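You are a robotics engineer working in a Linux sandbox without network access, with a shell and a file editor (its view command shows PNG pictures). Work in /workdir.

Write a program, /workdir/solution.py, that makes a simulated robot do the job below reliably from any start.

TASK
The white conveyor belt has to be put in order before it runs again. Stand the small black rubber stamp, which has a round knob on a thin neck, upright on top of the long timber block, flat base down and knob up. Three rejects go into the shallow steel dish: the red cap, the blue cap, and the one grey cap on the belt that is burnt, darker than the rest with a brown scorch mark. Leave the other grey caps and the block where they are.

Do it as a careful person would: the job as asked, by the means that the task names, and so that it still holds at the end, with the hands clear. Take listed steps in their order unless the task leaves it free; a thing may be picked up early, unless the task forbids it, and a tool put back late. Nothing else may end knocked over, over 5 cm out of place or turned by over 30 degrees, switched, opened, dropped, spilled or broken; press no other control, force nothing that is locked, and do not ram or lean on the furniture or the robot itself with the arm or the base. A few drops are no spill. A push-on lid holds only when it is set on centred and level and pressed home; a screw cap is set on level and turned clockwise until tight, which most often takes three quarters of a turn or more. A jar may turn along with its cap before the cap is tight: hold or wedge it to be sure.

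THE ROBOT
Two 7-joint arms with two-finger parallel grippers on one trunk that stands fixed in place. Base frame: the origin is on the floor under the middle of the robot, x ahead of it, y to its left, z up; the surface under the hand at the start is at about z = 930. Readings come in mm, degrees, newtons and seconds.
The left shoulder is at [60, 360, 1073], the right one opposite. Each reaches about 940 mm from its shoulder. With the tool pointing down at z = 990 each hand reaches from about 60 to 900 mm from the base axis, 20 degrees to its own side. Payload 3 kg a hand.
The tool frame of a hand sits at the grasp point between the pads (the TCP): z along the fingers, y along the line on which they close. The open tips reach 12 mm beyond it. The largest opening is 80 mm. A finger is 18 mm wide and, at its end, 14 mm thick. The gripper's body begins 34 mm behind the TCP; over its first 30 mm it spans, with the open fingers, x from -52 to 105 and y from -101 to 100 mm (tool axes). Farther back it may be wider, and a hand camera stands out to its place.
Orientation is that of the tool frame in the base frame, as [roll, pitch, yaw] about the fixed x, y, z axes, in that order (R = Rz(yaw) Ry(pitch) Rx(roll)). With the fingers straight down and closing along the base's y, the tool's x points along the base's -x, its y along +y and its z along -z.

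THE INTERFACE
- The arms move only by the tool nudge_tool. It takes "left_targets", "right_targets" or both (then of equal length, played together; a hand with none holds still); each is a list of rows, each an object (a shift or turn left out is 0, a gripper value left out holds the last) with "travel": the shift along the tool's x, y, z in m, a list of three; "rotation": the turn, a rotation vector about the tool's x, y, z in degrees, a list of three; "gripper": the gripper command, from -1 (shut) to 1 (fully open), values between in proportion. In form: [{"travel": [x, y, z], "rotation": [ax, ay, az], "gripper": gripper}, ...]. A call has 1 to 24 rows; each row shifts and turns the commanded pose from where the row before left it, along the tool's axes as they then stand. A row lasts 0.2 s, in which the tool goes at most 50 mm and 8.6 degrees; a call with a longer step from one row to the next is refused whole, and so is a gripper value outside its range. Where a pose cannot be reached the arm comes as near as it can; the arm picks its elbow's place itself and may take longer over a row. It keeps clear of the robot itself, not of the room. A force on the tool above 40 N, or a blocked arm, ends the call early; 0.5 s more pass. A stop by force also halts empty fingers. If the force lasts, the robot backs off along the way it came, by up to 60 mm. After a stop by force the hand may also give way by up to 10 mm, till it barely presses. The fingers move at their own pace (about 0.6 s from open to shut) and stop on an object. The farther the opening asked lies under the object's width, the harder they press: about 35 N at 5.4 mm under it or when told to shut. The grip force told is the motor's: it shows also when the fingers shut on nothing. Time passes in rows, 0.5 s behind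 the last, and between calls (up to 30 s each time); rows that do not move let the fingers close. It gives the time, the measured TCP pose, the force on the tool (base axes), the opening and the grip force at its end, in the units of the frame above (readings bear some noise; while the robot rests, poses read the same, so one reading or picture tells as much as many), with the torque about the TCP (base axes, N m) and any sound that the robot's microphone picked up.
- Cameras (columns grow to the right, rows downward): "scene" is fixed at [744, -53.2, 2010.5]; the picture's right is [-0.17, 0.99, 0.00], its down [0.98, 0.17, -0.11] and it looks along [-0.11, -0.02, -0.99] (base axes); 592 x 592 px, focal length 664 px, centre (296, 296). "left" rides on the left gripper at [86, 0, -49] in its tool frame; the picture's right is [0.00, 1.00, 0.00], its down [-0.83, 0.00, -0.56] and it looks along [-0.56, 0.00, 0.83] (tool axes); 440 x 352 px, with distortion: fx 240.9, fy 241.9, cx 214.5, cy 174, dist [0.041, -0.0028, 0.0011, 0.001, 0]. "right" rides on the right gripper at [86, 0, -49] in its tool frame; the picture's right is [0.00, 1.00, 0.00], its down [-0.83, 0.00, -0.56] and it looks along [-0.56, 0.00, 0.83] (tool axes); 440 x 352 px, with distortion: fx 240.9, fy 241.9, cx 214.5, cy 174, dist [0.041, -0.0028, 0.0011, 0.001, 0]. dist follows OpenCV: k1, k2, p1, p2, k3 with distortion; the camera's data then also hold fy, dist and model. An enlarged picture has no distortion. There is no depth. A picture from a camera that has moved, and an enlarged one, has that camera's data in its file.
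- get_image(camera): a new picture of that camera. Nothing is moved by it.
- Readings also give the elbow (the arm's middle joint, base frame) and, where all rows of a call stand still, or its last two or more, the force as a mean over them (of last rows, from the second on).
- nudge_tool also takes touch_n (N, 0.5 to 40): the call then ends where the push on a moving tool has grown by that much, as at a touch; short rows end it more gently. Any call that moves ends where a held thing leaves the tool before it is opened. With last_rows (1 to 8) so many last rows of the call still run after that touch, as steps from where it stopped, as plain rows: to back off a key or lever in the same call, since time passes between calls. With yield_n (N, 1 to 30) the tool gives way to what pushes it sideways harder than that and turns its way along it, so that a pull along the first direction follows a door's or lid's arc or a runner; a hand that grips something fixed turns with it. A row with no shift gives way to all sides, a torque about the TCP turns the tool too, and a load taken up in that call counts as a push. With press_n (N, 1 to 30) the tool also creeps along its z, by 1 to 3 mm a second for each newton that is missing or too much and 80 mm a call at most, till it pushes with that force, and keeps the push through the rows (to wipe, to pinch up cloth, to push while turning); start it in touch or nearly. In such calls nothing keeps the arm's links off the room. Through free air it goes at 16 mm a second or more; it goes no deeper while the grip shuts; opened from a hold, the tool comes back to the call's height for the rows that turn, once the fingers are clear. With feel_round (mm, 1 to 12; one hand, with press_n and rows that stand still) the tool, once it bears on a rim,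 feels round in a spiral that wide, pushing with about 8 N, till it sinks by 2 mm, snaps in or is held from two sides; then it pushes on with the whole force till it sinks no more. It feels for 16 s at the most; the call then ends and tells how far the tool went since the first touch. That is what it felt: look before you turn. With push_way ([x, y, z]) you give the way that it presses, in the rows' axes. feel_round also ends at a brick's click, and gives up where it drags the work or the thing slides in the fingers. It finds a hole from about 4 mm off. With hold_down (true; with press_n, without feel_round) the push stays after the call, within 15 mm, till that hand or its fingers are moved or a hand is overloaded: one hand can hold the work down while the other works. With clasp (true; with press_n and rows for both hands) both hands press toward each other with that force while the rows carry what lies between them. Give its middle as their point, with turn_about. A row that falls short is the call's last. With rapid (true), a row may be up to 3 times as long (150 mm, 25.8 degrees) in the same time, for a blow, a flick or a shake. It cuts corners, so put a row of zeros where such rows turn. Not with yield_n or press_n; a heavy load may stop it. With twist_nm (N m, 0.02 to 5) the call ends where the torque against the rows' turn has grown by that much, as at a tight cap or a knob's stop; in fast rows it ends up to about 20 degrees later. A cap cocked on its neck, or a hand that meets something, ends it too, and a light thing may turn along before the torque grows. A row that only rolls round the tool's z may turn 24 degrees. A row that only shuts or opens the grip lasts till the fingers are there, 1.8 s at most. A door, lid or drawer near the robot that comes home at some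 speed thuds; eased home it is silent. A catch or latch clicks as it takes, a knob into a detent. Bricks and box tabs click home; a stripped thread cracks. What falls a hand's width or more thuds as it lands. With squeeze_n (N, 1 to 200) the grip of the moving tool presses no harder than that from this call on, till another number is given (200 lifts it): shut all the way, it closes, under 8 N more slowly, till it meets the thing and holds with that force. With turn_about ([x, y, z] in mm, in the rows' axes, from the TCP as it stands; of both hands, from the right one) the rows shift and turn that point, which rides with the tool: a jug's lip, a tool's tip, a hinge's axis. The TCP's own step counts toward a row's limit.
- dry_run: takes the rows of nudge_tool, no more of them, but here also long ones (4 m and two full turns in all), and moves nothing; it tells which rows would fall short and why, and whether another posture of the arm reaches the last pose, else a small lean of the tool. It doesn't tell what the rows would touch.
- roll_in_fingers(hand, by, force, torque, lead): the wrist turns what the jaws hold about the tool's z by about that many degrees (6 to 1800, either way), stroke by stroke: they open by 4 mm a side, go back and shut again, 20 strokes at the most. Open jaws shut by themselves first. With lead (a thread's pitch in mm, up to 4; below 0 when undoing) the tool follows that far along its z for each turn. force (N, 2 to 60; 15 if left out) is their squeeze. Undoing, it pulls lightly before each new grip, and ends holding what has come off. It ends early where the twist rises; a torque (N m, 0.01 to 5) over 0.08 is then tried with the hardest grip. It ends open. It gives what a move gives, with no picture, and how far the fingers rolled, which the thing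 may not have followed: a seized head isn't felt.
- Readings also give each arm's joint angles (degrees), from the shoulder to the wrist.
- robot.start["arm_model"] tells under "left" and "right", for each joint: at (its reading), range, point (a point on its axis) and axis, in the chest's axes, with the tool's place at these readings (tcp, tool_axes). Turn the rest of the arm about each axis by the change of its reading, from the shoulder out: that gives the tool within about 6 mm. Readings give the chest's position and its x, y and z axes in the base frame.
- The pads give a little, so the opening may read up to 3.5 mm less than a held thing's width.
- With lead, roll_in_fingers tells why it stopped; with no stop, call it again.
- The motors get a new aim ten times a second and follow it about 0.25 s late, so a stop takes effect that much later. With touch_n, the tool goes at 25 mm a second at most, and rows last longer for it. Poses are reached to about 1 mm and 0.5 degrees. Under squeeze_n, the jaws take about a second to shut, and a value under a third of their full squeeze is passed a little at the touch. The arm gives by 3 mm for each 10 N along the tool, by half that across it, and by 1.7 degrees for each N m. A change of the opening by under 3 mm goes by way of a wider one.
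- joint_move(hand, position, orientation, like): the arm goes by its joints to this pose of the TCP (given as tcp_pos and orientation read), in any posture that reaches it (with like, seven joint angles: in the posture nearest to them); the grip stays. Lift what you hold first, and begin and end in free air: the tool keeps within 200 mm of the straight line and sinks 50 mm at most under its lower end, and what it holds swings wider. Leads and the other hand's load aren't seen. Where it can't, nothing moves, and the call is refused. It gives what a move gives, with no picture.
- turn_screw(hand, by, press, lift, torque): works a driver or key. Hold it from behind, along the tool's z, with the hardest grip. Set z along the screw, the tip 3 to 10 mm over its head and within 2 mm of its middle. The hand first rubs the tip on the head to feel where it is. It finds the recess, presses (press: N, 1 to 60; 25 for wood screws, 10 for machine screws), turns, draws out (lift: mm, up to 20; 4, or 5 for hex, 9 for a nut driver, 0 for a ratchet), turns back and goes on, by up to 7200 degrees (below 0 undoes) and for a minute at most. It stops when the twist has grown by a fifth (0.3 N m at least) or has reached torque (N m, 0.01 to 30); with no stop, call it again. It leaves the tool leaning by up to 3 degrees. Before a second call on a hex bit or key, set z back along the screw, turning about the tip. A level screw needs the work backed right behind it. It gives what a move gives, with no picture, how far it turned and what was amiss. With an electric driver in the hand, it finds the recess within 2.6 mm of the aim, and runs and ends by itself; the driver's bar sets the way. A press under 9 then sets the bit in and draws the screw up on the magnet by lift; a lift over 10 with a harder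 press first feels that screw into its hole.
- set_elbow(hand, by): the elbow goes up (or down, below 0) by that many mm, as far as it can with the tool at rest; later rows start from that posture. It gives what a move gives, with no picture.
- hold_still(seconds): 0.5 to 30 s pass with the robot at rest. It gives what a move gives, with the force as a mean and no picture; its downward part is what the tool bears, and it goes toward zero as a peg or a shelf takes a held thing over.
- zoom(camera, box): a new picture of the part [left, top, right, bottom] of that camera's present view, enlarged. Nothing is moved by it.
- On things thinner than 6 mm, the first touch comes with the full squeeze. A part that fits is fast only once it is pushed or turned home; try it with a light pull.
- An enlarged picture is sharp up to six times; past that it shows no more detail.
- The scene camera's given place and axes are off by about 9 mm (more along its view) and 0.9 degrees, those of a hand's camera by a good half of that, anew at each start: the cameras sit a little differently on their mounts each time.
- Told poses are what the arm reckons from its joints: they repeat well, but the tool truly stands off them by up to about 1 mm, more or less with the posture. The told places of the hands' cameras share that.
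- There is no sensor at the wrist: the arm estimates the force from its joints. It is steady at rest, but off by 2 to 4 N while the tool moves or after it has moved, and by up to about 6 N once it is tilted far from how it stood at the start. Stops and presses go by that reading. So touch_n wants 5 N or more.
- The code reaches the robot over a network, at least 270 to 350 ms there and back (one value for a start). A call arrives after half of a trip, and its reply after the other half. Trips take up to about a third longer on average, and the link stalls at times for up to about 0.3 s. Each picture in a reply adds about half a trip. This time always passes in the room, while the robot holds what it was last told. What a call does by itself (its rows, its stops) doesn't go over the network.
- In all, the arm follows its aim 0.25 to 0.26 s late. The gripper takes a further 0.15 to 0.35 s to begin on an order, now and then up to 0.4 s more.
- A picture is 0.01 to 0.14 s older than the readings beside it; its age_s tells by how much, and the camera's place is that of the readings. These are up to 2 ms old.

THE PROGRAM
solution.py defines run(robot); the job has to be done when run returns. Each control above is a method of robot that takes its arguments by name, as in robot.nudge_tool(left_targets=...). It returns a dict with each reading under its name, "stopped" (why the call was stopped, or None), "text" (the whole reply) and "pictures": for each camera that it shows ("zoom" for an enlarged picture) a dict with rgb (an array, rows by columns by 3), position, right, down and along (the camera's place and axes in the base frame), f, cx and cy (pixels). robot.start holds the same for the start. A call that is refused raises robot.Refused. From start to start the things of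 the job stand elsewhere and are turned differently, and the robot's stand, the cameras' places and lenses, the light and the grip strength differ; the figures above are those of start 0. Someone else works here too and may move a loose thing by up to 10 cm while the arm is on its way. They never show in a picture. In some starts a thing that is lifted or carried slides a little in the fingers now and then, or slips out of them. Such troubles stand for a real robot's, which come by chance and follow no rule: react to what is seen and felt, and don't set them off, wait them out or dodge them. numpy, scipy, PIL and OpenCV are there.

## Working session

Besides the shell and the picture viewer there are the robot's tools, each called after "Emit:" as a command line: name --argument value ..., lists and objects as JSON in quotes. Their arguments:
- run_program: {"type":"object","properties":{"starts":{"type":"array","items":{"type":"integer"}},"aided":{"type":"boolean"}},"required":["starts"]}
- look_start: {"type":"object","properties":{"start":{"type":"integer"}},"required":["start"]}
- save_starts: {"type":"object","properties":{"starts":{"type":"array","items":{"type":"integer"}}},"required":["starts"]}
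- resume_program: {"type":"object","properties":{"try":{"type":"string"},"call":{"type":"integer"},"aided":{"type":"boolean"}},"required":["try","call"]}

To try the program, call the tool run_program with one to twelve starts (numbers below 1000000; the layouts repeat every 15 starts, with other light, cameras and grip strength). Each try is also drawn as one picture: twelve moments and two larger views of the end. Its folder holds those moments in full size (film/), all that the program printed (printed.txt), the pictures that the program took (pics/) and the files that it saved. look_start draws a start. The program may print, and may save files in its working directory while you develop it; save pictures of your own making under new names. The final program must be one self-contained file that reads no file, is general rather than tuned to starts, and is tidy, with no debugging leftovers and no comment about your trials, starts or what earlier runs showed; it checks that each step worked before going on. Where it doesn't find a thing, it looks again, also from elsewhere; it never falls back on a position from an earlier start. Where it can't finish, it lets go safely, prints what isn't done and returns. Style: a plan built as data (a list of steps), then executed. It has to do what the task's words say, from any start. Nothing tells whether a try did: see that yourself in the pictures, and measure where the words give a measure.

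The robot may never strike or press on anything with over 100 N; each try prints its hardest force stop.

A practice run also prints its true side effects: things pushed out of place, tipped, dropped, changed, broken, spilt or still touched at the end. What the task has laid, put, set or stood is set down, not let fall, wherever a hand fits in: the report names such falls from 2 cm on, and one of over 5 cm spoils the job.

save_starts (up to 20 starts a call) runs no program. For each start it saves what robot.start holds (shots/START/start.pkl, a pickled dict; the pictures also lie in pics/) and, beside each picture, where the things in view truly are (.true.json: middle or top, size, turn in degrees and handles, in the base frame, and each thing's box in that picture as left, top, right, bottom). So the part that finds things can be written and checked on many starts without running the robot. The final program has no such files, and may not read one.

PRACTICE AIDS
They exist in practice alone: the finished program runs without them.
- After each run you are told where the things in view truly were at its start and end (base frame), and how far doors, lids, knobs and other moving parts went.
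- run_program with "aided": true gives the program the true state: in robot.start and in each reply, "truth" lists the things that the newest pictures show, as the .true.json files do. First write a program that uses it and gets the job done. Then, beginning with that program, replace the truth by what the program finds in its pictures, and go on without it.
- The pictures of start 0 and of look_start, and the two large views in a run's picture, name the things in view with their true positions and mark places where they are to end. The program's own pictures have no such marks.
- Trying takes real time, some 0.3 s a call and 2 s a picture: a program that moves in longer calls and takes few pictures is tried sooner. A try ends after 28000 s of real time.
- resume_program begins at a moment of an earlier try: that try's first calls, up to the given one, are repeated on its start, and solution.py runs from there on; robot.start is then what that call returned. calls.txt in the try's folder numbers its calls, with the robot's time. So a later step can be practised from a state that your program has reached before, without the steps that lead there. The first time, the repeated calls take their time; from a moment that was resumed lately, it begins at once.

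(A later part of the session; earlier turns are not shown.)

```bash
cd /workdir/dev; cat p1_geometry.py p2_world.py
```

```text
"""Tidy the conveyor: stand the stamp on the block and put the three reject caps into the dish.

Lengths are in mm and poses are 4x4 matrices in the base frame, unless a name says otherwise.
"""
import warnings
from contextlib import suppress
from dataclasses import dataclass, replace
from itertools import chain, islice, product

import cv2
import numpy as np
from scipy.optimize import least_squares
from scipy.spatial.transform import Rotation

HANDS = ("left", "right")
X, Y, Z = np.eye(3)

BELT_Z = 930.0
GUARD_HEIGHT, RAIL_HEIGHT = 135.0, 30.0
BLOCK_SIZE = np.array([280.0, 70.0, 90.0])
BLOCK_TOP = BELT_Z + BLOCK_SIZE[2]
CAP_RADIUS, CAP_MOUTH, CAP_HEIGHT = 19.5, 10.5, 23.0
DISH_RADIUS, DISH_HEIGHT, DISH_FLARE = 74.0, 42.0, 17.0
DISH_PROFILE = ((0.0, 45.0), (11.0, 66.0), (26.0, 70.0), (42.0, 75.0))
DISH_FLOOR_RADIUS, DISH_FLOOR = 63.5, BELT_Z + 15.0
STAMP_BASE = np.array([62.0, 30.0, 20.0])
STAMP_PROFILE = ((20.0, 8.5), (36.0, 7.0), (58.0, 15.0), (70.5, 14.7), (78.0, 9.0))
KNOB_HEIGHT, KNOB_RADIUS = 63.0, 15.0
FULL_OPENING = 80.0


# ---------------------------------------------------------------- geometry

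def unit(v):
    v = np.asarray(v, float)
    return v / np.linalg.norm(v, axis=-1, keepdims=True)


def shift(v):
    v = np.asarray(v, float)
    pose = np.tile(np.eye(4), v.shape[:-1] + (1, 1))
    pose[..., :3, 3] = v
    return pose


def turn(axis, degrees):
    vector = np.radians(np.asarray(degrees, float))[..., None] * unit(axis)
    pose = np.tile(np.eye(4), vector.shape[:-1] + (1, 1))
    matrices = Rotation.from_rotvec(vector.reshape(-1, 3)).as_matrix()
    pose[..., :3, :3] = matrices.reshape(vector.shape[:-1] + (3, 3))
    return pose


def apply(pose, points):
    """Points (n, 3) carried by one pose or by a stack of poses."""
    return points @ np.swapaxes(pose[..., :3, :3], -1, -2) + pose[..., None, :3, 3]


def rotation_vector(matrix):
    return Rotation.from_matrix(matrix[..., :3, :3]).as_rotvec(degrees=True)


def bearing(v):
    return np.degrees(np.arctan2(v[..., 1], v[..., 0]))


def gap(a, b):
    """Distance and angle between two poses."""
    return np.linalg.norm(a[:3, 3] - b[:3, 3]), np.linalg.norm(rotation_vector(a[:3, :3].T @ b[:3, :3]))


def twist(pose):
    """A pose's turn about the vertical, once it has toppled back to level by the shortest way."""
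    return np.degrees(np.arctan2(pose[1, 0] - pose[0, 1], pose[0, 0] + pose[1, 1]))


def between(a, b, step_mm, step_degrees):
    """Poses on the straight way from a (left out) to b."""
    distance, angle = gap(a, b)
    count = max(1, int(np.ceil(max(distance / step_mm, angle / step_degrees))))
    share = np.arange(1, count + 1)[:, None] / count
    poses = shift(a[:3, 3] + share * (b[:3, 3] - a[:3, 3]))
    spin = rotation_vector(a[:3, :3].T @ b[:3, :3])
    poses[:, :3, :3] = a[:3, :3] @ Rotation.from_rotvec(share * spin, degrees=True).as_matrix()
    return poses


def grid(*values):
    """All combinations of the values, one array for each."""
    return [a.ravel() for a in np.meshgrid(*[np.asarray(v, float) for v in values], indexing="ij")]


def corners(low, high):
    return np.array(list(product(*zip(low, high))), float)


def box_skin(low, high, step):
    """Points spread over the faces of a box."""
    axes = [np.linspace(a, b, int(np.ceil((b - a) / step)) + 1) for a, b in zip(low, high)]
    points = np.column_stack(grid(*axes))
    return points[(np.isclose(points, low) | np.isclose(points, high)).any(axis=1)]


def ring(radius, z, count=24):
    angle = np.arange(count) * 2 * np.pi / count
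    return np.column_stack([radius * np.cos(angle), radius * np.sin(angle), np.full(count, z)])


def balls(points, radius=0.0):
    points = np.asarray(points, float)
    return np.column_stack([points, np.broadcast_to(radius, len(points))])


def carry(pose, spheres):
    """Spheres (n, 4) carried by one pose or by a stack of poses."""
    centres = apply(pose, spheres[:, :3])
    return np.concatenate([centres, np.broadcast_to(spheres[:, 3:], centres.shape[:-1] + (1,))], axis=-1)


def box_distance(points, low, high):
    over = np.maximum(np.asarray(low) - points, points - np.asarray(high))
    return np.linalg.norm(np.maximum(over, 0), axis=-1) + np.minimum(over.max(axis=-1), 0)


# ---------------------------------------------------------------- the robot's body

DOWN = turn(X, 180)
HAND_BOXES = (((-14, -96, -104), (14, 96, -40), 6.0),
              ((-50, -15, -78), (-20, 15, -45), 2.0),
              ((30, -3, -95), (70, 3, -78), 4.0),
              ((-22, -85, -142), (22, 92, -118), 8.0))
HAND_BALLS = np.vstack([balls(box_skin(low, high, 15), radius) for low, high, radius in HAND_BOXES]
                       + [balls([[94, -4, -66], [94, 4, -66]], 19.0), balls(ring(38, -116, 12), 7.0),
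                          balls([[0, 0, z] for z in (-150, -180, -210, -230)], 46.0)])
WRIST_BALL = balls([[0, 0, -210]], 110.0)


def finger_boxes(opening):
    half = opening / 2
    boxes = [((-9, half, -8), (9, half + 14, 12)), ((-10, half + 7, -21), (10, half + 21, -8)),
             ((-10, half + 12, -34), (10, half + 26, -21))]
    return boxes + [((x0, -y1, z0), (x1, -y0, z1)) for (x0, y0, z0), (x1, y1, z1) in boxes]


def finger_balls(opening):
    return balls(np.vstack([box_skin(low, high, 10) for low, high in finger_boxes(opening)]))


class Arm:
    """Kinematics of one arm, from the model that the robot tells."""

    def __init__(self, hand, start):
        model = start["arm_model"][hand]
        chest = shift(start["chest position"])
        chest[:3, :3] = np.array(start["chest axes"]).T
        self.side = 1.0 if hand == "left" else -1.0
        self.home = np.array(model["at"])
        self.low, self.high = np.array(model["range"]).T
        self.points = apply(chest, np.array(model["point"]))
        self.axes = unit(np.array(model["axis"]) @ chest[:3, :3].T)
        tool = shift(model["tcp"])
        tool[:3, :3] = Rotation.from_matrix(np.array(model["tool_axes"]).T).as_matrix()
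        self.tool = chest @ tool
        self.shoulder, wrist = self.points[1], self.points[5]
        self.span = np.linalg.norm(self.points[3] - self.shoulder) + np.linalg.norm(wrist - self.points[3])
        seen_from_tool = apply(np.linalg.inv(self.tool), wrist[None])[0]
        self.wrist_aside, self.wrist_behind = np.hypot(*seen_from_tool[:2]), -seen_from_tool[2]

    def forward(self, joints):
        """Tool poses, and the joints' points and axes, for a stack of joint angles."""
        frame = np.tile(np.eye(4), (len(joints), 1, 1))
        points, axes = [], []
        for point, axis, angle in zip(self.points, self.axes, (joints - self.home).T):
            points.append(frame[:, :3, :3] @ point + frame[:, :3, 3])
            axes.append(frame[:, :3, :3] @ axis)
            step = turn(axis, angle)
            step[:, :3, 3] = point - step[:, :3, :3] @ point
            frame = frame @ step
        return frame @ self.tool, np.stack(points, 1), np.stack(axes, 1)

    def slack(self, poses):
        """How much farther the arm could stretch than these tool poses ask."""
        to_wrist = poses[..., :3, 3] - self.wrist_behind * poses[..., :3, 2] - self.shoulder
        along = (to_wrist * poses[..., :3, 2]).sum(-1)
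        aside = np.sqrt(np.maximum((to_wrist ** 2).sum(-1) - along ** 2, 0))
        return self.span - np.hypot(along, aside - self.wrist_aside)

    def seed(self, poses):
        """An elbow-up posture that faces each pose, with the last joint turned its way."""
        away = poses[:, :3, 3] - self.shoulder
        joints = np.tile([0.0, 25, 0, 85, 0, 65, 0], (len(poses), 1))
        joints[:, 0] = bearing(away) * np.sign(self.axes[0, 2])
        tools, _, axes = self.forward(joints)
        wanted = poses[:, :3, 0] + np.cross(np.cross(poses[:, :3, 2], tools[:, :3, 2]), poses[:, :3, 0])
        spin = np.degrees(np.arctan2((np.cross(tools[:, :3, 0], wanted) * axes[:, 6]).sum(1),
                                     (tools[:, :3, 0] * wanted).sum(1)))
        middle = (self.low[6] + self.high[6]) / 2
        joints[:, 6] = (spin - middle + 180) % 360 - 180 + middle
        return joints

    def solve(self, poses, joints=None, rounds=60):
        """Joint angles for a stack of poses, and which of them are reached."""
        joints = self.seed(poses) if joints is None else np.array(np.broadcast_to(joints, (len(poses), 7)))
        lever = 200.0
        for _ in range(rounds):
            tools, points, axes = self.forward(joints)
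            spin = rotation_vector(poses[:, :3, :3] @ np.swapaxes(tools[:, :3, :3], 1, 2))
            error = np.hstack([poses[:, :3, 3] - tools[:, :3, 3], lever * np.radians(spin)])
            size = np.linalg.norm(error, axis=1)
            if size.max(initial=0) < 0.05:
                break
            rows = np.concatenate([np.cross(axes, tools[:, None, :3, 3] - points), lever * axes], axis=2)
            damping = (4.0 + 12.0 * size)[:, None, None] * np.eye(6)
            step = rows @ np.linalg.solve(np.swapaxes(rows, 1, 2) @ rows + damping, error[..., None])
            joints = np.clip(joints + np.clip(np.degrees(step[..., 0]), -20, 20), self.low + 2, self.high - 2)
        return joints, size < 0.5

    def freedom(self, joints):
        """Degrees left before the first joint meets its stop."""
        return np.minimum(joints - self.low, self.high - joints).min(axis=-1)

    def link_balls(self, joints):
        """Spheres that cover the arm from the shoulder to the wrist."""
        _, points, axes = self.forward(joints)
        shoulder, upper, elbow, wrist = points[:, 1], points[:, 2], points[:, 3], points[:, 5]
        along = axes[:, 4] * np.sign(((wrist - elbow) * axes[:, 4]).sum(1, keepdims=True))
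        parts = [(shoulder + (upper - shoulder) * share, 66) for share in (0.0, 0.25, 0.5, 0.75, 1.0)]
        parts += [(elbow + axes[:, 3] * aside, 66) for aside in (-45, 45)]
        parts += [(wrist - along * back, 60) for back in (260, 320, 380)]
        parts += [(wrist - along * back + axes[:, 5] * aside, 64)
                  for back in (0, 65, 130, 195) for aside in (-60, 0, 60)]
        return np.stack([balls(centres, radius) for centres, radius in parts], axis=1)
from p1_geometry import *


# ---------------------------------------------------------------- the things on the belt

def bevelled(low, high, bevel):
    return np.vstack([corners(np.add(low, bevel * (1 - axis)), np.subtract(high, bevel * (1 - axis)))
                      for axis in np.eye(3)])


BLOCK_BOX = (BLOCK_SIZE * [-0.5, -0.5, 0], BLOCK_SIZE * [0.5, 0.5, 1])
BASE_BOX = (STAMP_BASE * [-0.5, -0.5, 0], STAMP_BASE * [0.5, 0.5, 1])
STAMP_RINGS = [ring(radius, z, 16) for z, radius in STAMP_PROFILE]

# Each shape is a list of convex parts, given by their corner points.
SHAPES = {
    "block": [bevelled(*BLOCK_BOX, 1.5)],
    "stamp": [bevelled(BASE_BOX[0] + 4 * Z, BASE_BOX[1], 2.0), corners((-29, -13, 0), (29, 13, 4)),
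              np.vstack(STAMP_RINGS[:2]), np.vstack(STAMP_RINGS[1:])],
    "cap": [np.vstack([ring(19.1, -5.0), ring(19.1, -3.0)]), np.vstack([ring(14.5, -3.0), ring(13.0, 11.0)])],
    "dish": [np.vstack([ring(radius, z, int(0.6 * radius)) for z, radius in DISH_PROFILE])],
}

# The ways in which a shape can rest on a level surface.
RESTS = {
    "block": {"flat": np.eye(4)},
    "stamp": {"lying": shift([0, 27, 15]) @ turn(X, 90),
              "standing": np.eye(4),
              "propped": shift([-33, 0, 31]) @ turn(Y, 106)},
    "cap": {"flat": shift(11.3 * Z)},
    "dish": {"flat": np.eye(4)},
}


def stamp_distance(points):
    heights, radii = np.array(STAMP_PROFILE).T
    aside = np.hypot(points[..., 0], points[..., 1]) - np.interp(points[..., 2], heights, radii)
    section = np.stack([aside, points[..., 2]], axis=-1)
    return np.minimum(box_distance(points, *BASE_BOX), box_distance(section, (-99, heights[0]), (0, heights[-1])))


def cap_distance(points):
    section = np.stack([np.hypot(points[..., 0], points[..., 1]), points[..., 2]], axis=-1)
    return np.minimum(box_distance(section, (-99, -12), (CAP_RADIUS, 0)), box_distance(section, (-99, 0), (15, 13)))


def dish_distance(points):
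    section = np.stack([np.hypot(points[..., 0], points[..., 1]) - DISH_FLOOR_RADIUS, points[..., 2]], axis=-1)
    wall = np.array([DISH_RADIUS - DISH_FLOOR_RADIUS, DISH_HEIGHT])
    share = np.clip(section @ wall / (wall @ wall), 0, 1)
    return np.linalg.norm(section - share[..., None] * wall, axis=-1) - 2


DISTANCES = {"block": lambda points: box_distance(points, *BLOCK_BOX), "stamp": stamp_distance,
             "cap": cap_distance, "dish": dish_distance}
SPREAD = {"block": (145.0, 90.0), "stamp": (85.0, 80.0), "cap": (20.0, 15.0), "dish": (76.0, 42.0)}
HEEDED = 60.0
REJECTS = ("red cap", "blue cap", "burnt cap")


def shape_of(name):
    return name.split()[-1]


@dataclass
class Thing:
    shape: str
    pose: np.ndarray
    rest: str = "flat"
    floor: float = BELT_Z
    quality: float = 0.0
    outline: np.ndarray = None

    @property
    def place(self):
        return self.pose[:3, 3]

    def distance(self, points):
        return DISTANCES[self.shape]((points - self.place) @ self.pose[:3, :3])


def apart(a, b):
    return np.linalg.norm(a.place - b.place)


class World:
    """What is known of the belt and of the things on it."""

    def __init__(self):
        self.things = {}
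        self.greys = []
        self.dish_home = None
        self.low, self.high = np.array([300.0, -900.0]), np.array([1400.0, 600.0])

    def on_belt(self, place, margin=0.0):
        return np.all((place[..., :2] > self.low + margin) & (place[..., :2] < self.high - margin), axis=-1)

    def in_dish(self, place):
        dish = self.things.get("dish")
        return dish is not None and np.linalg.norm((place - dish.place)[:2]) < DISH_FLOOR_RADIUS

    def hidden(self, points, eyes, margin=2.0):
        """Whether the block stands between each point and its eye."""
        points, eyes = np.broadcast_arrays(points, eyes)
        if "block" not in self.things:
            return np.zeros(len(points), bool)
        way = points[:, None] + unit(eyes - points)[:, None] * np.arange(4 * margin, 300, 5)[:, None]
        return self.things["block"].distance(way).min(axis=1) < margin

    def clearance(self, spheres, skip=(), floor_slack=0.0, guard=GUARD_HEIGHT):
        """The least gap between each set of spheres (..., n, 4) and all that stands about.

        Whatever lies beyond the belt's edges counts as a guard of the given height. The gap to the
        belt itself is told as floor_slack wider than it is.
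        """
        x, y, z, radii = spheres.reshape(-1, 4).T
        inside = np.min([x - self.low[0], self.high[0] - x, y - self.low[1], self.high[1] - y], axis=0)
        least = np.minimum(z - BELT_Z + floor_slack, np.maximum(inside, z - BELT_Z - guard)) - radii
        for thing in [thing for name, thing in self.things.items() if name not in skip] + self.greys:
            (width, height), place = SPREAD[thing.shape], thing.place
            near = np.flatnonzero(np.abs(y - place[1]) - radii < width + HEEDED)
            beyond = np.maximum(np.abs(x[near] - place[0]) - width, z[near] - place[2] - height)
            near = near[beyond - radii[near] < HEEDED]
            gaps = thing.distance(np.column_stack([x[near], y[near], z[near]])) - radii[near]
            least[near] = np.minimum(least[near], gaps)
        return least.reshape(spheres.shape[:-1]).min(axis=-1)
```

```bash
cd /workdir/dev; cat p3_vision.py
```

```text
from p2_world import *


# ---------------------------------------------------------------- seeing

MOUNT_DOUBT = {"scene": np.array([9, 9, 14, 0.9, 0.9, 0.9]), "left": np.array([5, 5, 5, 0.5, 0.5, 0.5]),
               "right": np.array([5, 5, 5, 0.5, 0.5, 0.5])}
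LEAST_GREY = 0.45
LEAST_QUALITY = {"block": 0.4, "stamp": 0.71, "cap": 0.5}
DARKNESSES = {"stamp": (1.0, 0.7, 0.48), "grey cap": (1.0, 0.8)}
BLOB_AREAS = {"block": (4000, 90000), "stamp": (900, 9000), "cap": (450, 3600)}


def sample(image, pixels):
    pixels = pixels.astype(np.float32)
    return cv2.remap(image, pixels[..., 0], pixels[..., 1], cv2.INTER_LINEAR)


def grown(mask, pixels):
    size = 2 * max(1, int(round(pixels))) + 1
    return cv2.dilate(mask.astype(np.uint8), cv2.getStructuringElement(cv2.MORPH_ELLIPSE, (size, size))) > 0


def summit(score):
    """The row and column of a map's highest point, finer than its grid."""
    patch = np.pad(score, 3)
    row, column = np.unravel_index(score.argmax(), score.shape)
    weight = np.maximum(patch[row:row + 7, column:column + 7] - 0.9 * score.max(), 0) + 1e-9
    return [row, column] + np.array([weight.sum(axis=1), weight.sum(axis=0)]) @ np.arange(-3, 4) / weight.sum()


def hull_distance(corner_points, points):
    """Signed distance of plane points from the convex hull of the corner points."""
    hull = corner_points[cv2.convexHull(corner_points.astype(np.float32), returnPoints=False)[:, 0]]
    edges = np.roll(hull, -1, axis=0) - hull
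    normals = np.column_stack([edges[:, 1], -edges[:, 0]]) / (np.linalg.norm(edges, axis=1, keepdims=True) + 1e-12)
    return (points @ normals.T - (hull * normals).sum(1)).max(axis=1)


class View:
    """One picture, free of distortion and balanced to the belt's white, with its camera."""

    def __init__(self, camera, picture, mount, robot_balls, finger_parts):
        self.camera = camera
        self.robot_balls, self.finger_parts = robot_balls, finger_parts
        self.told = shift(picture["position"])
        axes = np.column_stack([picture["right"], picture["down"], picture["along"]])
        self.told[:3, :3] = Rotation.from_matrix(axes).as_matrix()
        self.focal = np.array([picture["f"], picture.get("fy", picture["f"])], float)
        self.centre = np.array([picture["cx"], picture["cy"]]) - 0.5
        self.rgb = np.asarray(picture["rgb"], np.float32)
        self.framed = np.ones(self.rgb.shape[:2], np.float32)
        if picture.get("dist") is not None:
            lens = np.array([[self.focal[0], 0, self.centre[0]], [0, self.focal[1], self.centre[1]], [0, 0, 1]])
            self.rgb, self.framed = (cv2.undistort(image, lens, np.array(picture["dist"], float))
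                                     for image in (self.rgb, self.framed))
        self.framed[[0, -1]] = self.framed[:, [0, -1]] = 0
        self.set_mount(mount)
        self.mask_robot()
        self.balance()

    def set_mount(self, mount):
        error = shift(mount[:3])
        error[:3, :3] = Rotation.from_rotvec(mount[3:], degrees=True).as_matrix()
        self.pose = self.told @ error
        self.eye = self.pose[:3, 3]

    def local(self, points):
        return (points - self.eye) @ self.pose[:3, :3]

    def project(self, points):
        local = self.local(points)
        return local[..., :2] / np.maximum(local[..., 2:], 5.0) * self.focal + self.centre

    def scale(self, point):
        """Pixels for each mm at this point."""
        return self.focal[0] / max(self.local(point)[2], 20.0)

    def ground(self, pixels, z):
        """Where the pixels' rays meet the level z."""
        flat = (np.asarray(pixels, float) - self.centre) / self.focal
        rays = np.concatenate([flat, np.ones(flat.shape[:-1] + (1,))], axis=-1) @ self.pose[:3, :3].T
        return self.eye + rays * (z - self.eye[2]) / np.minimum(rays[..., 2:], -1e-3)

    def paint(self, parts):
        mask = np.zeros(self.framed.shape, np.uint8)
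        for part in parts:
            pixels = np.clip(self.project(part), -5000, 5000)
            cv2.fillConvexPoly(mask, cv2.convexHull(np.round(pixels * 8).astype(np.int32)), 1, shift=3)
        return mask > 0

    def silhouette(self, thing):
        return self.paint([apply(thing.pose, part) for part in SHAPES[thing.shape]])

    def mask_robot(self):
        covered = (self.paint(self.finger_parts) | (self.framed < 0.99)).astype(np.uint8)
        local = self.local(self.robot_balls[:, :3])
        ahead = local[:, 2] > self.robot_balls[:, 3] + 40
        radii = (self.robot_balls[ahead, 3] + 10) * self.focal[0] / local[ahead, 2]
        for pixel, radius in zip(self.project(self.robot_balls[ahead, :3]), radii):
            if np.abs(pixel).max() < 20000:
                cv2.circle(covered, (int(pixel[0]), int(pixel[1])), int(radius), 1, -1)
        self.free = covered == 0

    def balance(self):
        rows, columns = np.nonzero(self.free[::3, ::3])
        pixels = np.column_stack([columns, rows]) * 3
        places = self.ground(pixels, BELT_Z)
        ahead = (np.abs(places[:, 0] - 820) < 330) & (np.abs(places[:, 1] + 80) < 480)
        colours = self.rgb[::3, ::3][rows, columns]
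        colours = colours[ahead] if ahead.sum() > 300 else colours
        pale = colours[colours.min(axis=1) >= np.percentile(colours.min(axis=1), 60)] if len(colours) else [[255] * 3]
        white = np.maximum(np.median(pale, axis=0), 20).astype(np.float32)
        self.colour = cv2.GaussianBlur(self.rgb, (0, 0), 0.6) / white

    def cue(self, name, darkness=1.0):
        """The pixels that may belong to a kind of thing, and a map that rises across its edge."""
        red, green, blue = np.moveaxis(self.colour, 2, 0)
        light, chroma = self.colour.mean(axis=2), np.ptp(self.colour, axis=2)
        reddish = (red - np.maximum(green, blue)) / (red + 0.15)
        if name == "red cap":
            return reddish > 0.33, red - green
        if name == "blue cap":
            return (blue - red) / (blue + 0.15) > 0.3, blue - red
        if name == "block":
            warm = (red - blue) / (red + blue + 0.1)
            return (warm > 0.15) & (warm < 0.6) & (reddish < 0.3), red - blue
        if name == "stamp":
            return (self.colour.max(axis=2) < 0.36 * darkness) & (chroma < 0.1), -self.colour.max(axis=2)
        return (light < 0.6 * darkness) & (chroma < 0.16), -light

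    def sees(self, points, world=None):
        """Which of the points lie in plain view; given the world, those behind its block do not."""
        free = sample(self.free.astype(np.float32), self.project(points)[None])[0] > 0.99
        free &= self.local(points)[:, 2] > 20
        return free if world is None else free & ~world.hidden(points, self.eye)

    def blobs(self, name, z, last):
        """Patches of the right colour, and of the right size at the level z.

        A dark thing may merge with its shadow, so it is cut out at several shades, and round its last known place.
        """
        masks = [self.cue(name, darkness)[0] for darkness in DARKNESSES.get(name, [1.0])]
        if last and name in DARKNESSES and self.sees(last.place[None])[0]:
            masks += [mask & grown(self.silhouette(last), 3 * self.scale(last.place)) for mask in masks[:2]]
        least, most = BLOB_AREAS[shape_of(name)]
        for mask in masks:
            mask = cv2.morphologyEx((mask & self.free).astype(np.uint8), cv2.MORPH_CLOSE, np.ones((3, 3), np.uint8))
            for contour in cv2.findContours(mask, cv2.RETR_EXTERNAL, cv2.CHAIN_APPROX_NONE)[0]:
                if len(contour) < 14:
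                    continue
                blob = cv2.drawContours(np.zeros_like(mask), [contour], 0, 1, -1) > 0
                middle = np.argwhere(blob).mean(axis=0)[::-1]
                place = self.ground(middle, z)
                if least < blob.sum() * unit(self.local(place))[2] / self.scale(place) ** 2 < most:
                    yield blob, middle

    def crossings(self, mask, steps, z, cover):
        """Short lines of pixels that run outward across a mask's border, without those where something covers it."""
        contour = np.vstack(cv2.findContours(mask.astype(np.uint8), cv2.RETR_EXTERNAL, cv2.CHAIN_APPROX_NONE)[0])
        contour = contour[np.linspace(0, len(contour) - 1, min(len(contour), 120)).astype(int)].astype(float)
        soft = cv2.GaussianBlur(mask.astype(np.float32), (0, 0), 1.5)
        outward = -np.dstack([sample(cv2.Sobel(soft, -1, *way), contour) for way in ((1, 0), (0, 1))])
        lines = contour + steps[:, None] * outward / (np.linalg.norm(outward, axis=2, keepdims=True) + 1e-6)
        return lines[self.sees(self.ground(lines[:, -1], z), cover)]

    def outline(self, name, lines):
        """The rays of the points at which lines of pixels leave a thing."""
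        fall = np.maximum(-np.diff(sample(self.cue(name)[1], lines), axis=1), 0)[..., None] ** 3 + 1e-12
        edge = (fall * (lines[:, 1:] + lines[:, :-1]) / 2).sum(axis=1) / fall.sum(axis=1)
        return (edge - self.centre) / self.focal

    def misfit(self, shape, pose, outline):
        """How far the edge points lie outside the shape's silhouette, in mm."""
        parts = [self.local(apply(pose, part)) for part in SHAPES[shape]]
        flat = [part[:, :2] / np.maximum(part[:, 2:], 5.0) for part in parts]
        return np.min([hull_distance(part, outline) for part in flat], axis=0) * parts[0][:, 2].mean()

    def fit(self, shape, outline, pose_of, guesses, rounds=25):
        """The pose, among those that pose_of makes from numbers, whose silhouette suits the outline."""
        def errors(numbers):
            return self.misfit(shape, pose_of(numbers), outline)

        guesses = sorted(guesses, key=lambda numbers: np.abs(errors(numbers)).mean())[:3]
        rough = [least_squares(errors, guess, loss="soft_l1", f_scale=3, max_nfev=rounds) for guess in guesses]
        best = min(rough, key=lambda result: result.cost)
        return pose_of(least_squares(errors, best.x, loss="cauchy", max_nfev=rounds).x)

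    def rate(self, name, thing, blob, cover):
        """How well a fitted thing explains a blob, from 0 to 1."""
        points, scale = apply(thing.pose, np.vstack(SHAPES[thing.shape])), self.scale(thing.place)
        model, margin = self.silhouette(thing), max(2 * scale, 2.0)
        if not (model & blob).any():
            return 0.0
        lines = self.crossings(model, np.array([-margin, margin + 1]), points[:, 2].mean(), cover)
        if len(lines) < 12:
            return 0.0
        crisp = (np.diff(sample(self.cue(name)[1], lines), axis=1) < -0.07).mean()
        snug = (np.abs(self.misfit(thing.shape, thing.pose, thing.outline)) < max(1.5, 0.8 / scale)).mean()
        filled = (model & self.free & grown(blob, margin)).sum() / (model & self.free).sum()
        spilt = (blob & ~grown(model, margin)).sum() / blob.sum()
        shown = self.sees(points, cover).mean()
        return float(filled * (1 - spilt) * (0.3 + 0.7 * crisp) * (0.5 + 0.5 * snug) * min(1.0, 0.15 + shown))

    def find(self, name, world):
        """All things of this kind that the picture shows on the belt, the likeliest first."""
        shape, block = shape_of(name), world.things.get("block")
        cover = None if name == "block" or block is None else world
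        tall = {"block": 60.0, "stamp": 18.0, "cap": 11.0}[shape]
        turns = {"block": np.arange(0, 180, 20), "stamp": np.arange(0, 360, 20), "cap": [0]}[shape]
        found = []
        for blob, middle in self.blobs(name, BELT_Z + tall, world.things.get(name)):
            levels = [BELT_Z]
            if cover and block.distance(self.ground(middle, BLOCK_TOP + tall)) < 50:
                levels.append(BLOCK_TOP)
            if shape == "cap" and world.in_dish(self.ground(middle, DISH_FLOOR + tall)):
                levels = [DISH_FLOOR]
            for level, (rest, resting) in product(levels, RESTS[shape].items()):
                place = self.ground(middle, level + tall + 12 * (rest == "standing"))
                lines = self.crossings(blob, np.linspace(-2.0, 3.5, 12), level + tall, cover)
                if len(lines) < 12 or not world.on_belt(place, -20) or unit(self.eye - place)[2] < 0.25:
                    continue
                outline = self.outline(name, lines)
                pose = self.fit(shape, outline, lambda v: shift([v[0], v[1], level]) @ turn(Z, sum(v[2:])) @ resting,
                                [np.r_[place[:2], angle][:2 if shape == "cap" else 3] for angle in turns])
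                thing = Thing(shape, pose, rest, level, outline=outline)
                foot = apply(pose @ np.linalg.inv(resting), Z[None])[0]
                if not cover or (block.distance(foot) < 3) == (level == BLOCK_TOP):
                    thing.quality = self.rate(name, thing, blob, cover)
                    found.append(thing)
        distinct = []
        for thing in sorted(found, key=lambda thing: -thing.quality):
            if thing.quality > LEAST_QUALITY[shape] and all(apart(thing, other) > 25 for other in distinct):
                distinct.append(thing)
        return distinct

    def from_above(self, image, low, high, z, step):
        """The image as if seen from straight above at the level z; rows run along x, columns along y."""
        xs, ys = np.arange(low[0], high[0], step), np.arange(low[1], high[1], step)
        points = np.column_stack(grid(xs, ys, [z])).reshape(len(xs), len(ys), 3)
        pixels = self.project(points)
        seen = (sample(self.free.astype(np.float32), pixels) > 0.99) & (self.local(points)[..., 2] > 20)
        return sample(image, pixels), seen

    def circle_scores(self, light, low, high, z, radius, step):
        """For each centre, how much of a circle at the level z is darker inside than outside, from -1 to 1."""
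        light, seen = self.from_above(light, low, high, z, step)
        light = cv2.GaussianBlur(light, (0, 0), 0.8)
        slope = cv2.Sobel(light, -1, 0, 1) + 1j * cv2.Sobel(light, -1, 1, 0)
        edges = slope / np.sqrt(np.abs(slope) ** 2 + 0.25 ** 2) * ~grown(~seen, 2)
        offsets = np.arange(-45, 46) * step
        spot = offsets[:, None] + 1j * offsets[None] + 1e-9
        circle = np.exp(-0.5 * ((np.abs(spot) - radius) / (0.75 * step)) ** 2)
        kernel = circle / circle.sum() * spot / np.abs(spot)
        return sum(cv2.filter2D(part(edges).astype(np.float32), -1, part(kernel).astype(np.float32))
                   for part in (np.real, np.imag))

    def find_dish(self, world, step=2.0):
        """The dish, known by the dark wall between the circles of its rim and its floor; its turn cannot be seen."""
        light, low = self.colour.mean(axis=2), world.low - 60
        score = (self.circle_scores(light, low, world.high, BELT_Z + DISH_HEIGHT - 1, DISH_RADIUS, step)
                 - self.circle_scores(light, low, world.high, DISH_FLOOR, DISH_FLOOR_RADIUS, step)) / 2
        yaw = twist(world.things["dish"].pose) if "dish" in world.things else 0.0
        dish = Thing("dish", shift([*(low + step * summit(score)), BELT_Z]) @ turn(Z, yaw), quality=float(score.max()))
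        return [dish] if dish.quality > 0.25 and world.on_belt(dish.place, 30) else []

    def find_grey_in_dish(self, world):
        """A grey cap on the dish's shiny floor, known by the dark circles of its flange and its mouth."""
        light, middle = np.log(self.colour.mean(axis=2) + 0.05), world.things["dish"].place[:2]
        low, high = middle - 75, middle + 74.5
        score = (self.circle_scores(light, low, high, DISH_FLOOR + 6, CAP_RADIUS, 1.0)
                 + self.circle_scores(light, low, high, DISH_FLOOR + CAP_HEIGHT - 1, CAP_MOUTH, 1.0)) / 2
        coloured = (self.cue("red cap")[0] | self.cue("blue cap")[0]).astype(np.float32)
        score[cv2.blur(self.from_above(coloured, low, high, DISH_FLOOR + 12, 1.0)[0], (25, 25)) > 0.4] = 0
        score[np.hypot(*np.mgrid[-75:75, -75:75]) > DISH_FLOOR_RADIUS - 12] = 0
        cap = Thing("cap", shift([*(low + summit(score)), DISH_FLOOR]) @ RESTS["cap"]["flat"], floor=DISH_FLOOR,
                    quality=float(score.max()))
        return [cap] if cap.quality > LEAST_GREY else []

    def belies(self, block):
        """Whether the picture shows that the block no longer stands in this place."""
        scale = self.scale(block.place)
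        model, wood = self.silhouette(block), self.cue("block")[0]
        bare = model & ~grown(wood, 5 * scale)
        strayed = wood & grown(model, 60 * scale) & ~grown(model, 5 * scale)
        return ((bare | strayed) & self.free).sum() / scale ** 2 > 600

    def shade(self, cap):
        return self.colour[self.silhouette(cap)].mean()

    def scorch(self, cap):
        """The brown area on a cap, in square mm."""
        red, green, blue = np.moveaxis(self.colour, 2, 0)
        brown = (red - green > 0.035 + 0.12 * red) & (red - blue > 0.05 + 0.2 * red) & (red < 0.6) & (green > 0.4 * red)
        return (brown & self.silhouette(cap) & self.free).sum() / self.scale(cap.place) ** 2


def calibrate(sightings, things, mounts):
    """Fit the cameras' mounts and the things' places to all sightings at once."""
    names, cameras = sorted(things), sorted(mounts)
    doubt = np.concatenate([MOUNT_DOUBT[camera] for camera in cameras] + [[60.0, 60.0, 20.0]] * len(names))
    first = 6 * len(cameras)

    def unpack(numbers):
        values = numbers * doubt
        moves = values[first:].reshape(-1, 3)
        poses = {name: shift(things[name].place + [dx, dy, 0]) @ turn(Z, angle)
                 @ shift(-things[name].place) @ things[name].pose for name, (dx, dy, angle) in zip(names, moves)}
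        return dict(zip(cameras, values[:first].reshape(-1, 6))), poses

    def errors(numbers, softness):
        fitted, poses = unpack(numbers)
        parts = [numbers]
        for view, name, thing in sightings:
            view.set_mount(fitted[view.camera])
            off = view.misfit(thing.shape, poses[name], thing.outline)
            weight = np.sqrt((24 if name == "block" else 8) / len(off))
            parts.append(weight * np.sign(off) * softness * np.sqrt(np.log1p((off / softness) ** 2)))
        return np.concatenate(parts)

    numbers = np.r_[np.concatenate([mounts[camera] for camera in cameras]), np.zeros(len(doubt) - first)] / doubt
    for softness in (12.0, 3.0, 1.0):
        numbers = least_squares(errors, numbers, args=(softness,), max_nfev=8).x
    errors(numbers, 1.0)
    return unpack(numbers)


def belt_edges(views, world, step=3.0):
    """The belt's extent: walking out from the things, where the plain white ends."""
    low, high = np.array([200.0, -1000.0]), np.array([1500.0, 800.0])
    things = list(world.things.values()) + world.greys
    white = seen = 0.0
    for view in views:
        plain = (view.colour.mean(axis=2) > 0.62) & (np.ptp(view.colour, axis=2) < 0.12)
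        bare = ~grown(np.any([view.silhouette(thing) for thing in things], axis=0), 6)
        maps, visible = view.from_above(np.dstack([plain & bare, bare]).astype(np.float32), low, high, BELT_Z, step)
        white, seen = white + maps[..., 0] * visible, seen + maps[..., 1] * visible
    start = ((np.mean([thing.place[:2] for thing in things], axis=0) - low) / step).astype(int)
    edges = np.empty((2, 2))
    for axis, half in ((0, 160), (1, 90)):
        band = np.arange(max(start[1 - axis] - half, 0), min(start[1 - axis] + half, seen.shape[1 - axis]))
        count = seen.take(band, 1 - axis).sum(axis=1 - axis)
        share = white.take(band, 1 - axis).sum(axis=1 - axis) / np.maximum(count, 1)
        ends = np.flatnonzero((share < 0.25) & (count > 25))
        before, after = ends[ends < start[axis]], ends[ends > start[axis]]
        edges[:, axis] = before.max(initial=0), after.min(initial=len(share))
    return low + step * edges[0], low + step * edges[1]


def grey_caps(views, world):
    """The grey caps on the belt that two pictures agree on or one shows well, the darkest first."""
    found = [(cap, view) for view in views for cap in view.find("grey cap", world)
             if world.on_belt(cap.place, 25) and cap.floor == BELT_Z
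             and all(thing.distance(cap.place[None])[0] > 12 for thing in world.things.values())]
    found.sort(key=lambda pair: pair[0].quality * unit(pair[0].place - pair[1].eye)[2])
    caps = []
    while found:
        alike = [np.linalg.norm(cap.place - found[0][0].place) < 25 for cap, _ in found]
        group = [pair for pair, same in zip(found, alike) if same]
        found = [pair for pair, same in zip(found, alike) if not same]
        if sum(cap.quality for cap, _ in group) > 0.85:
            caps.append((np.median([view.shade(cap) for cap, view in group]), group[0][0]))
    return [cap for _, cap in sorted(caps, key=lambda pair: pair[0])]
```

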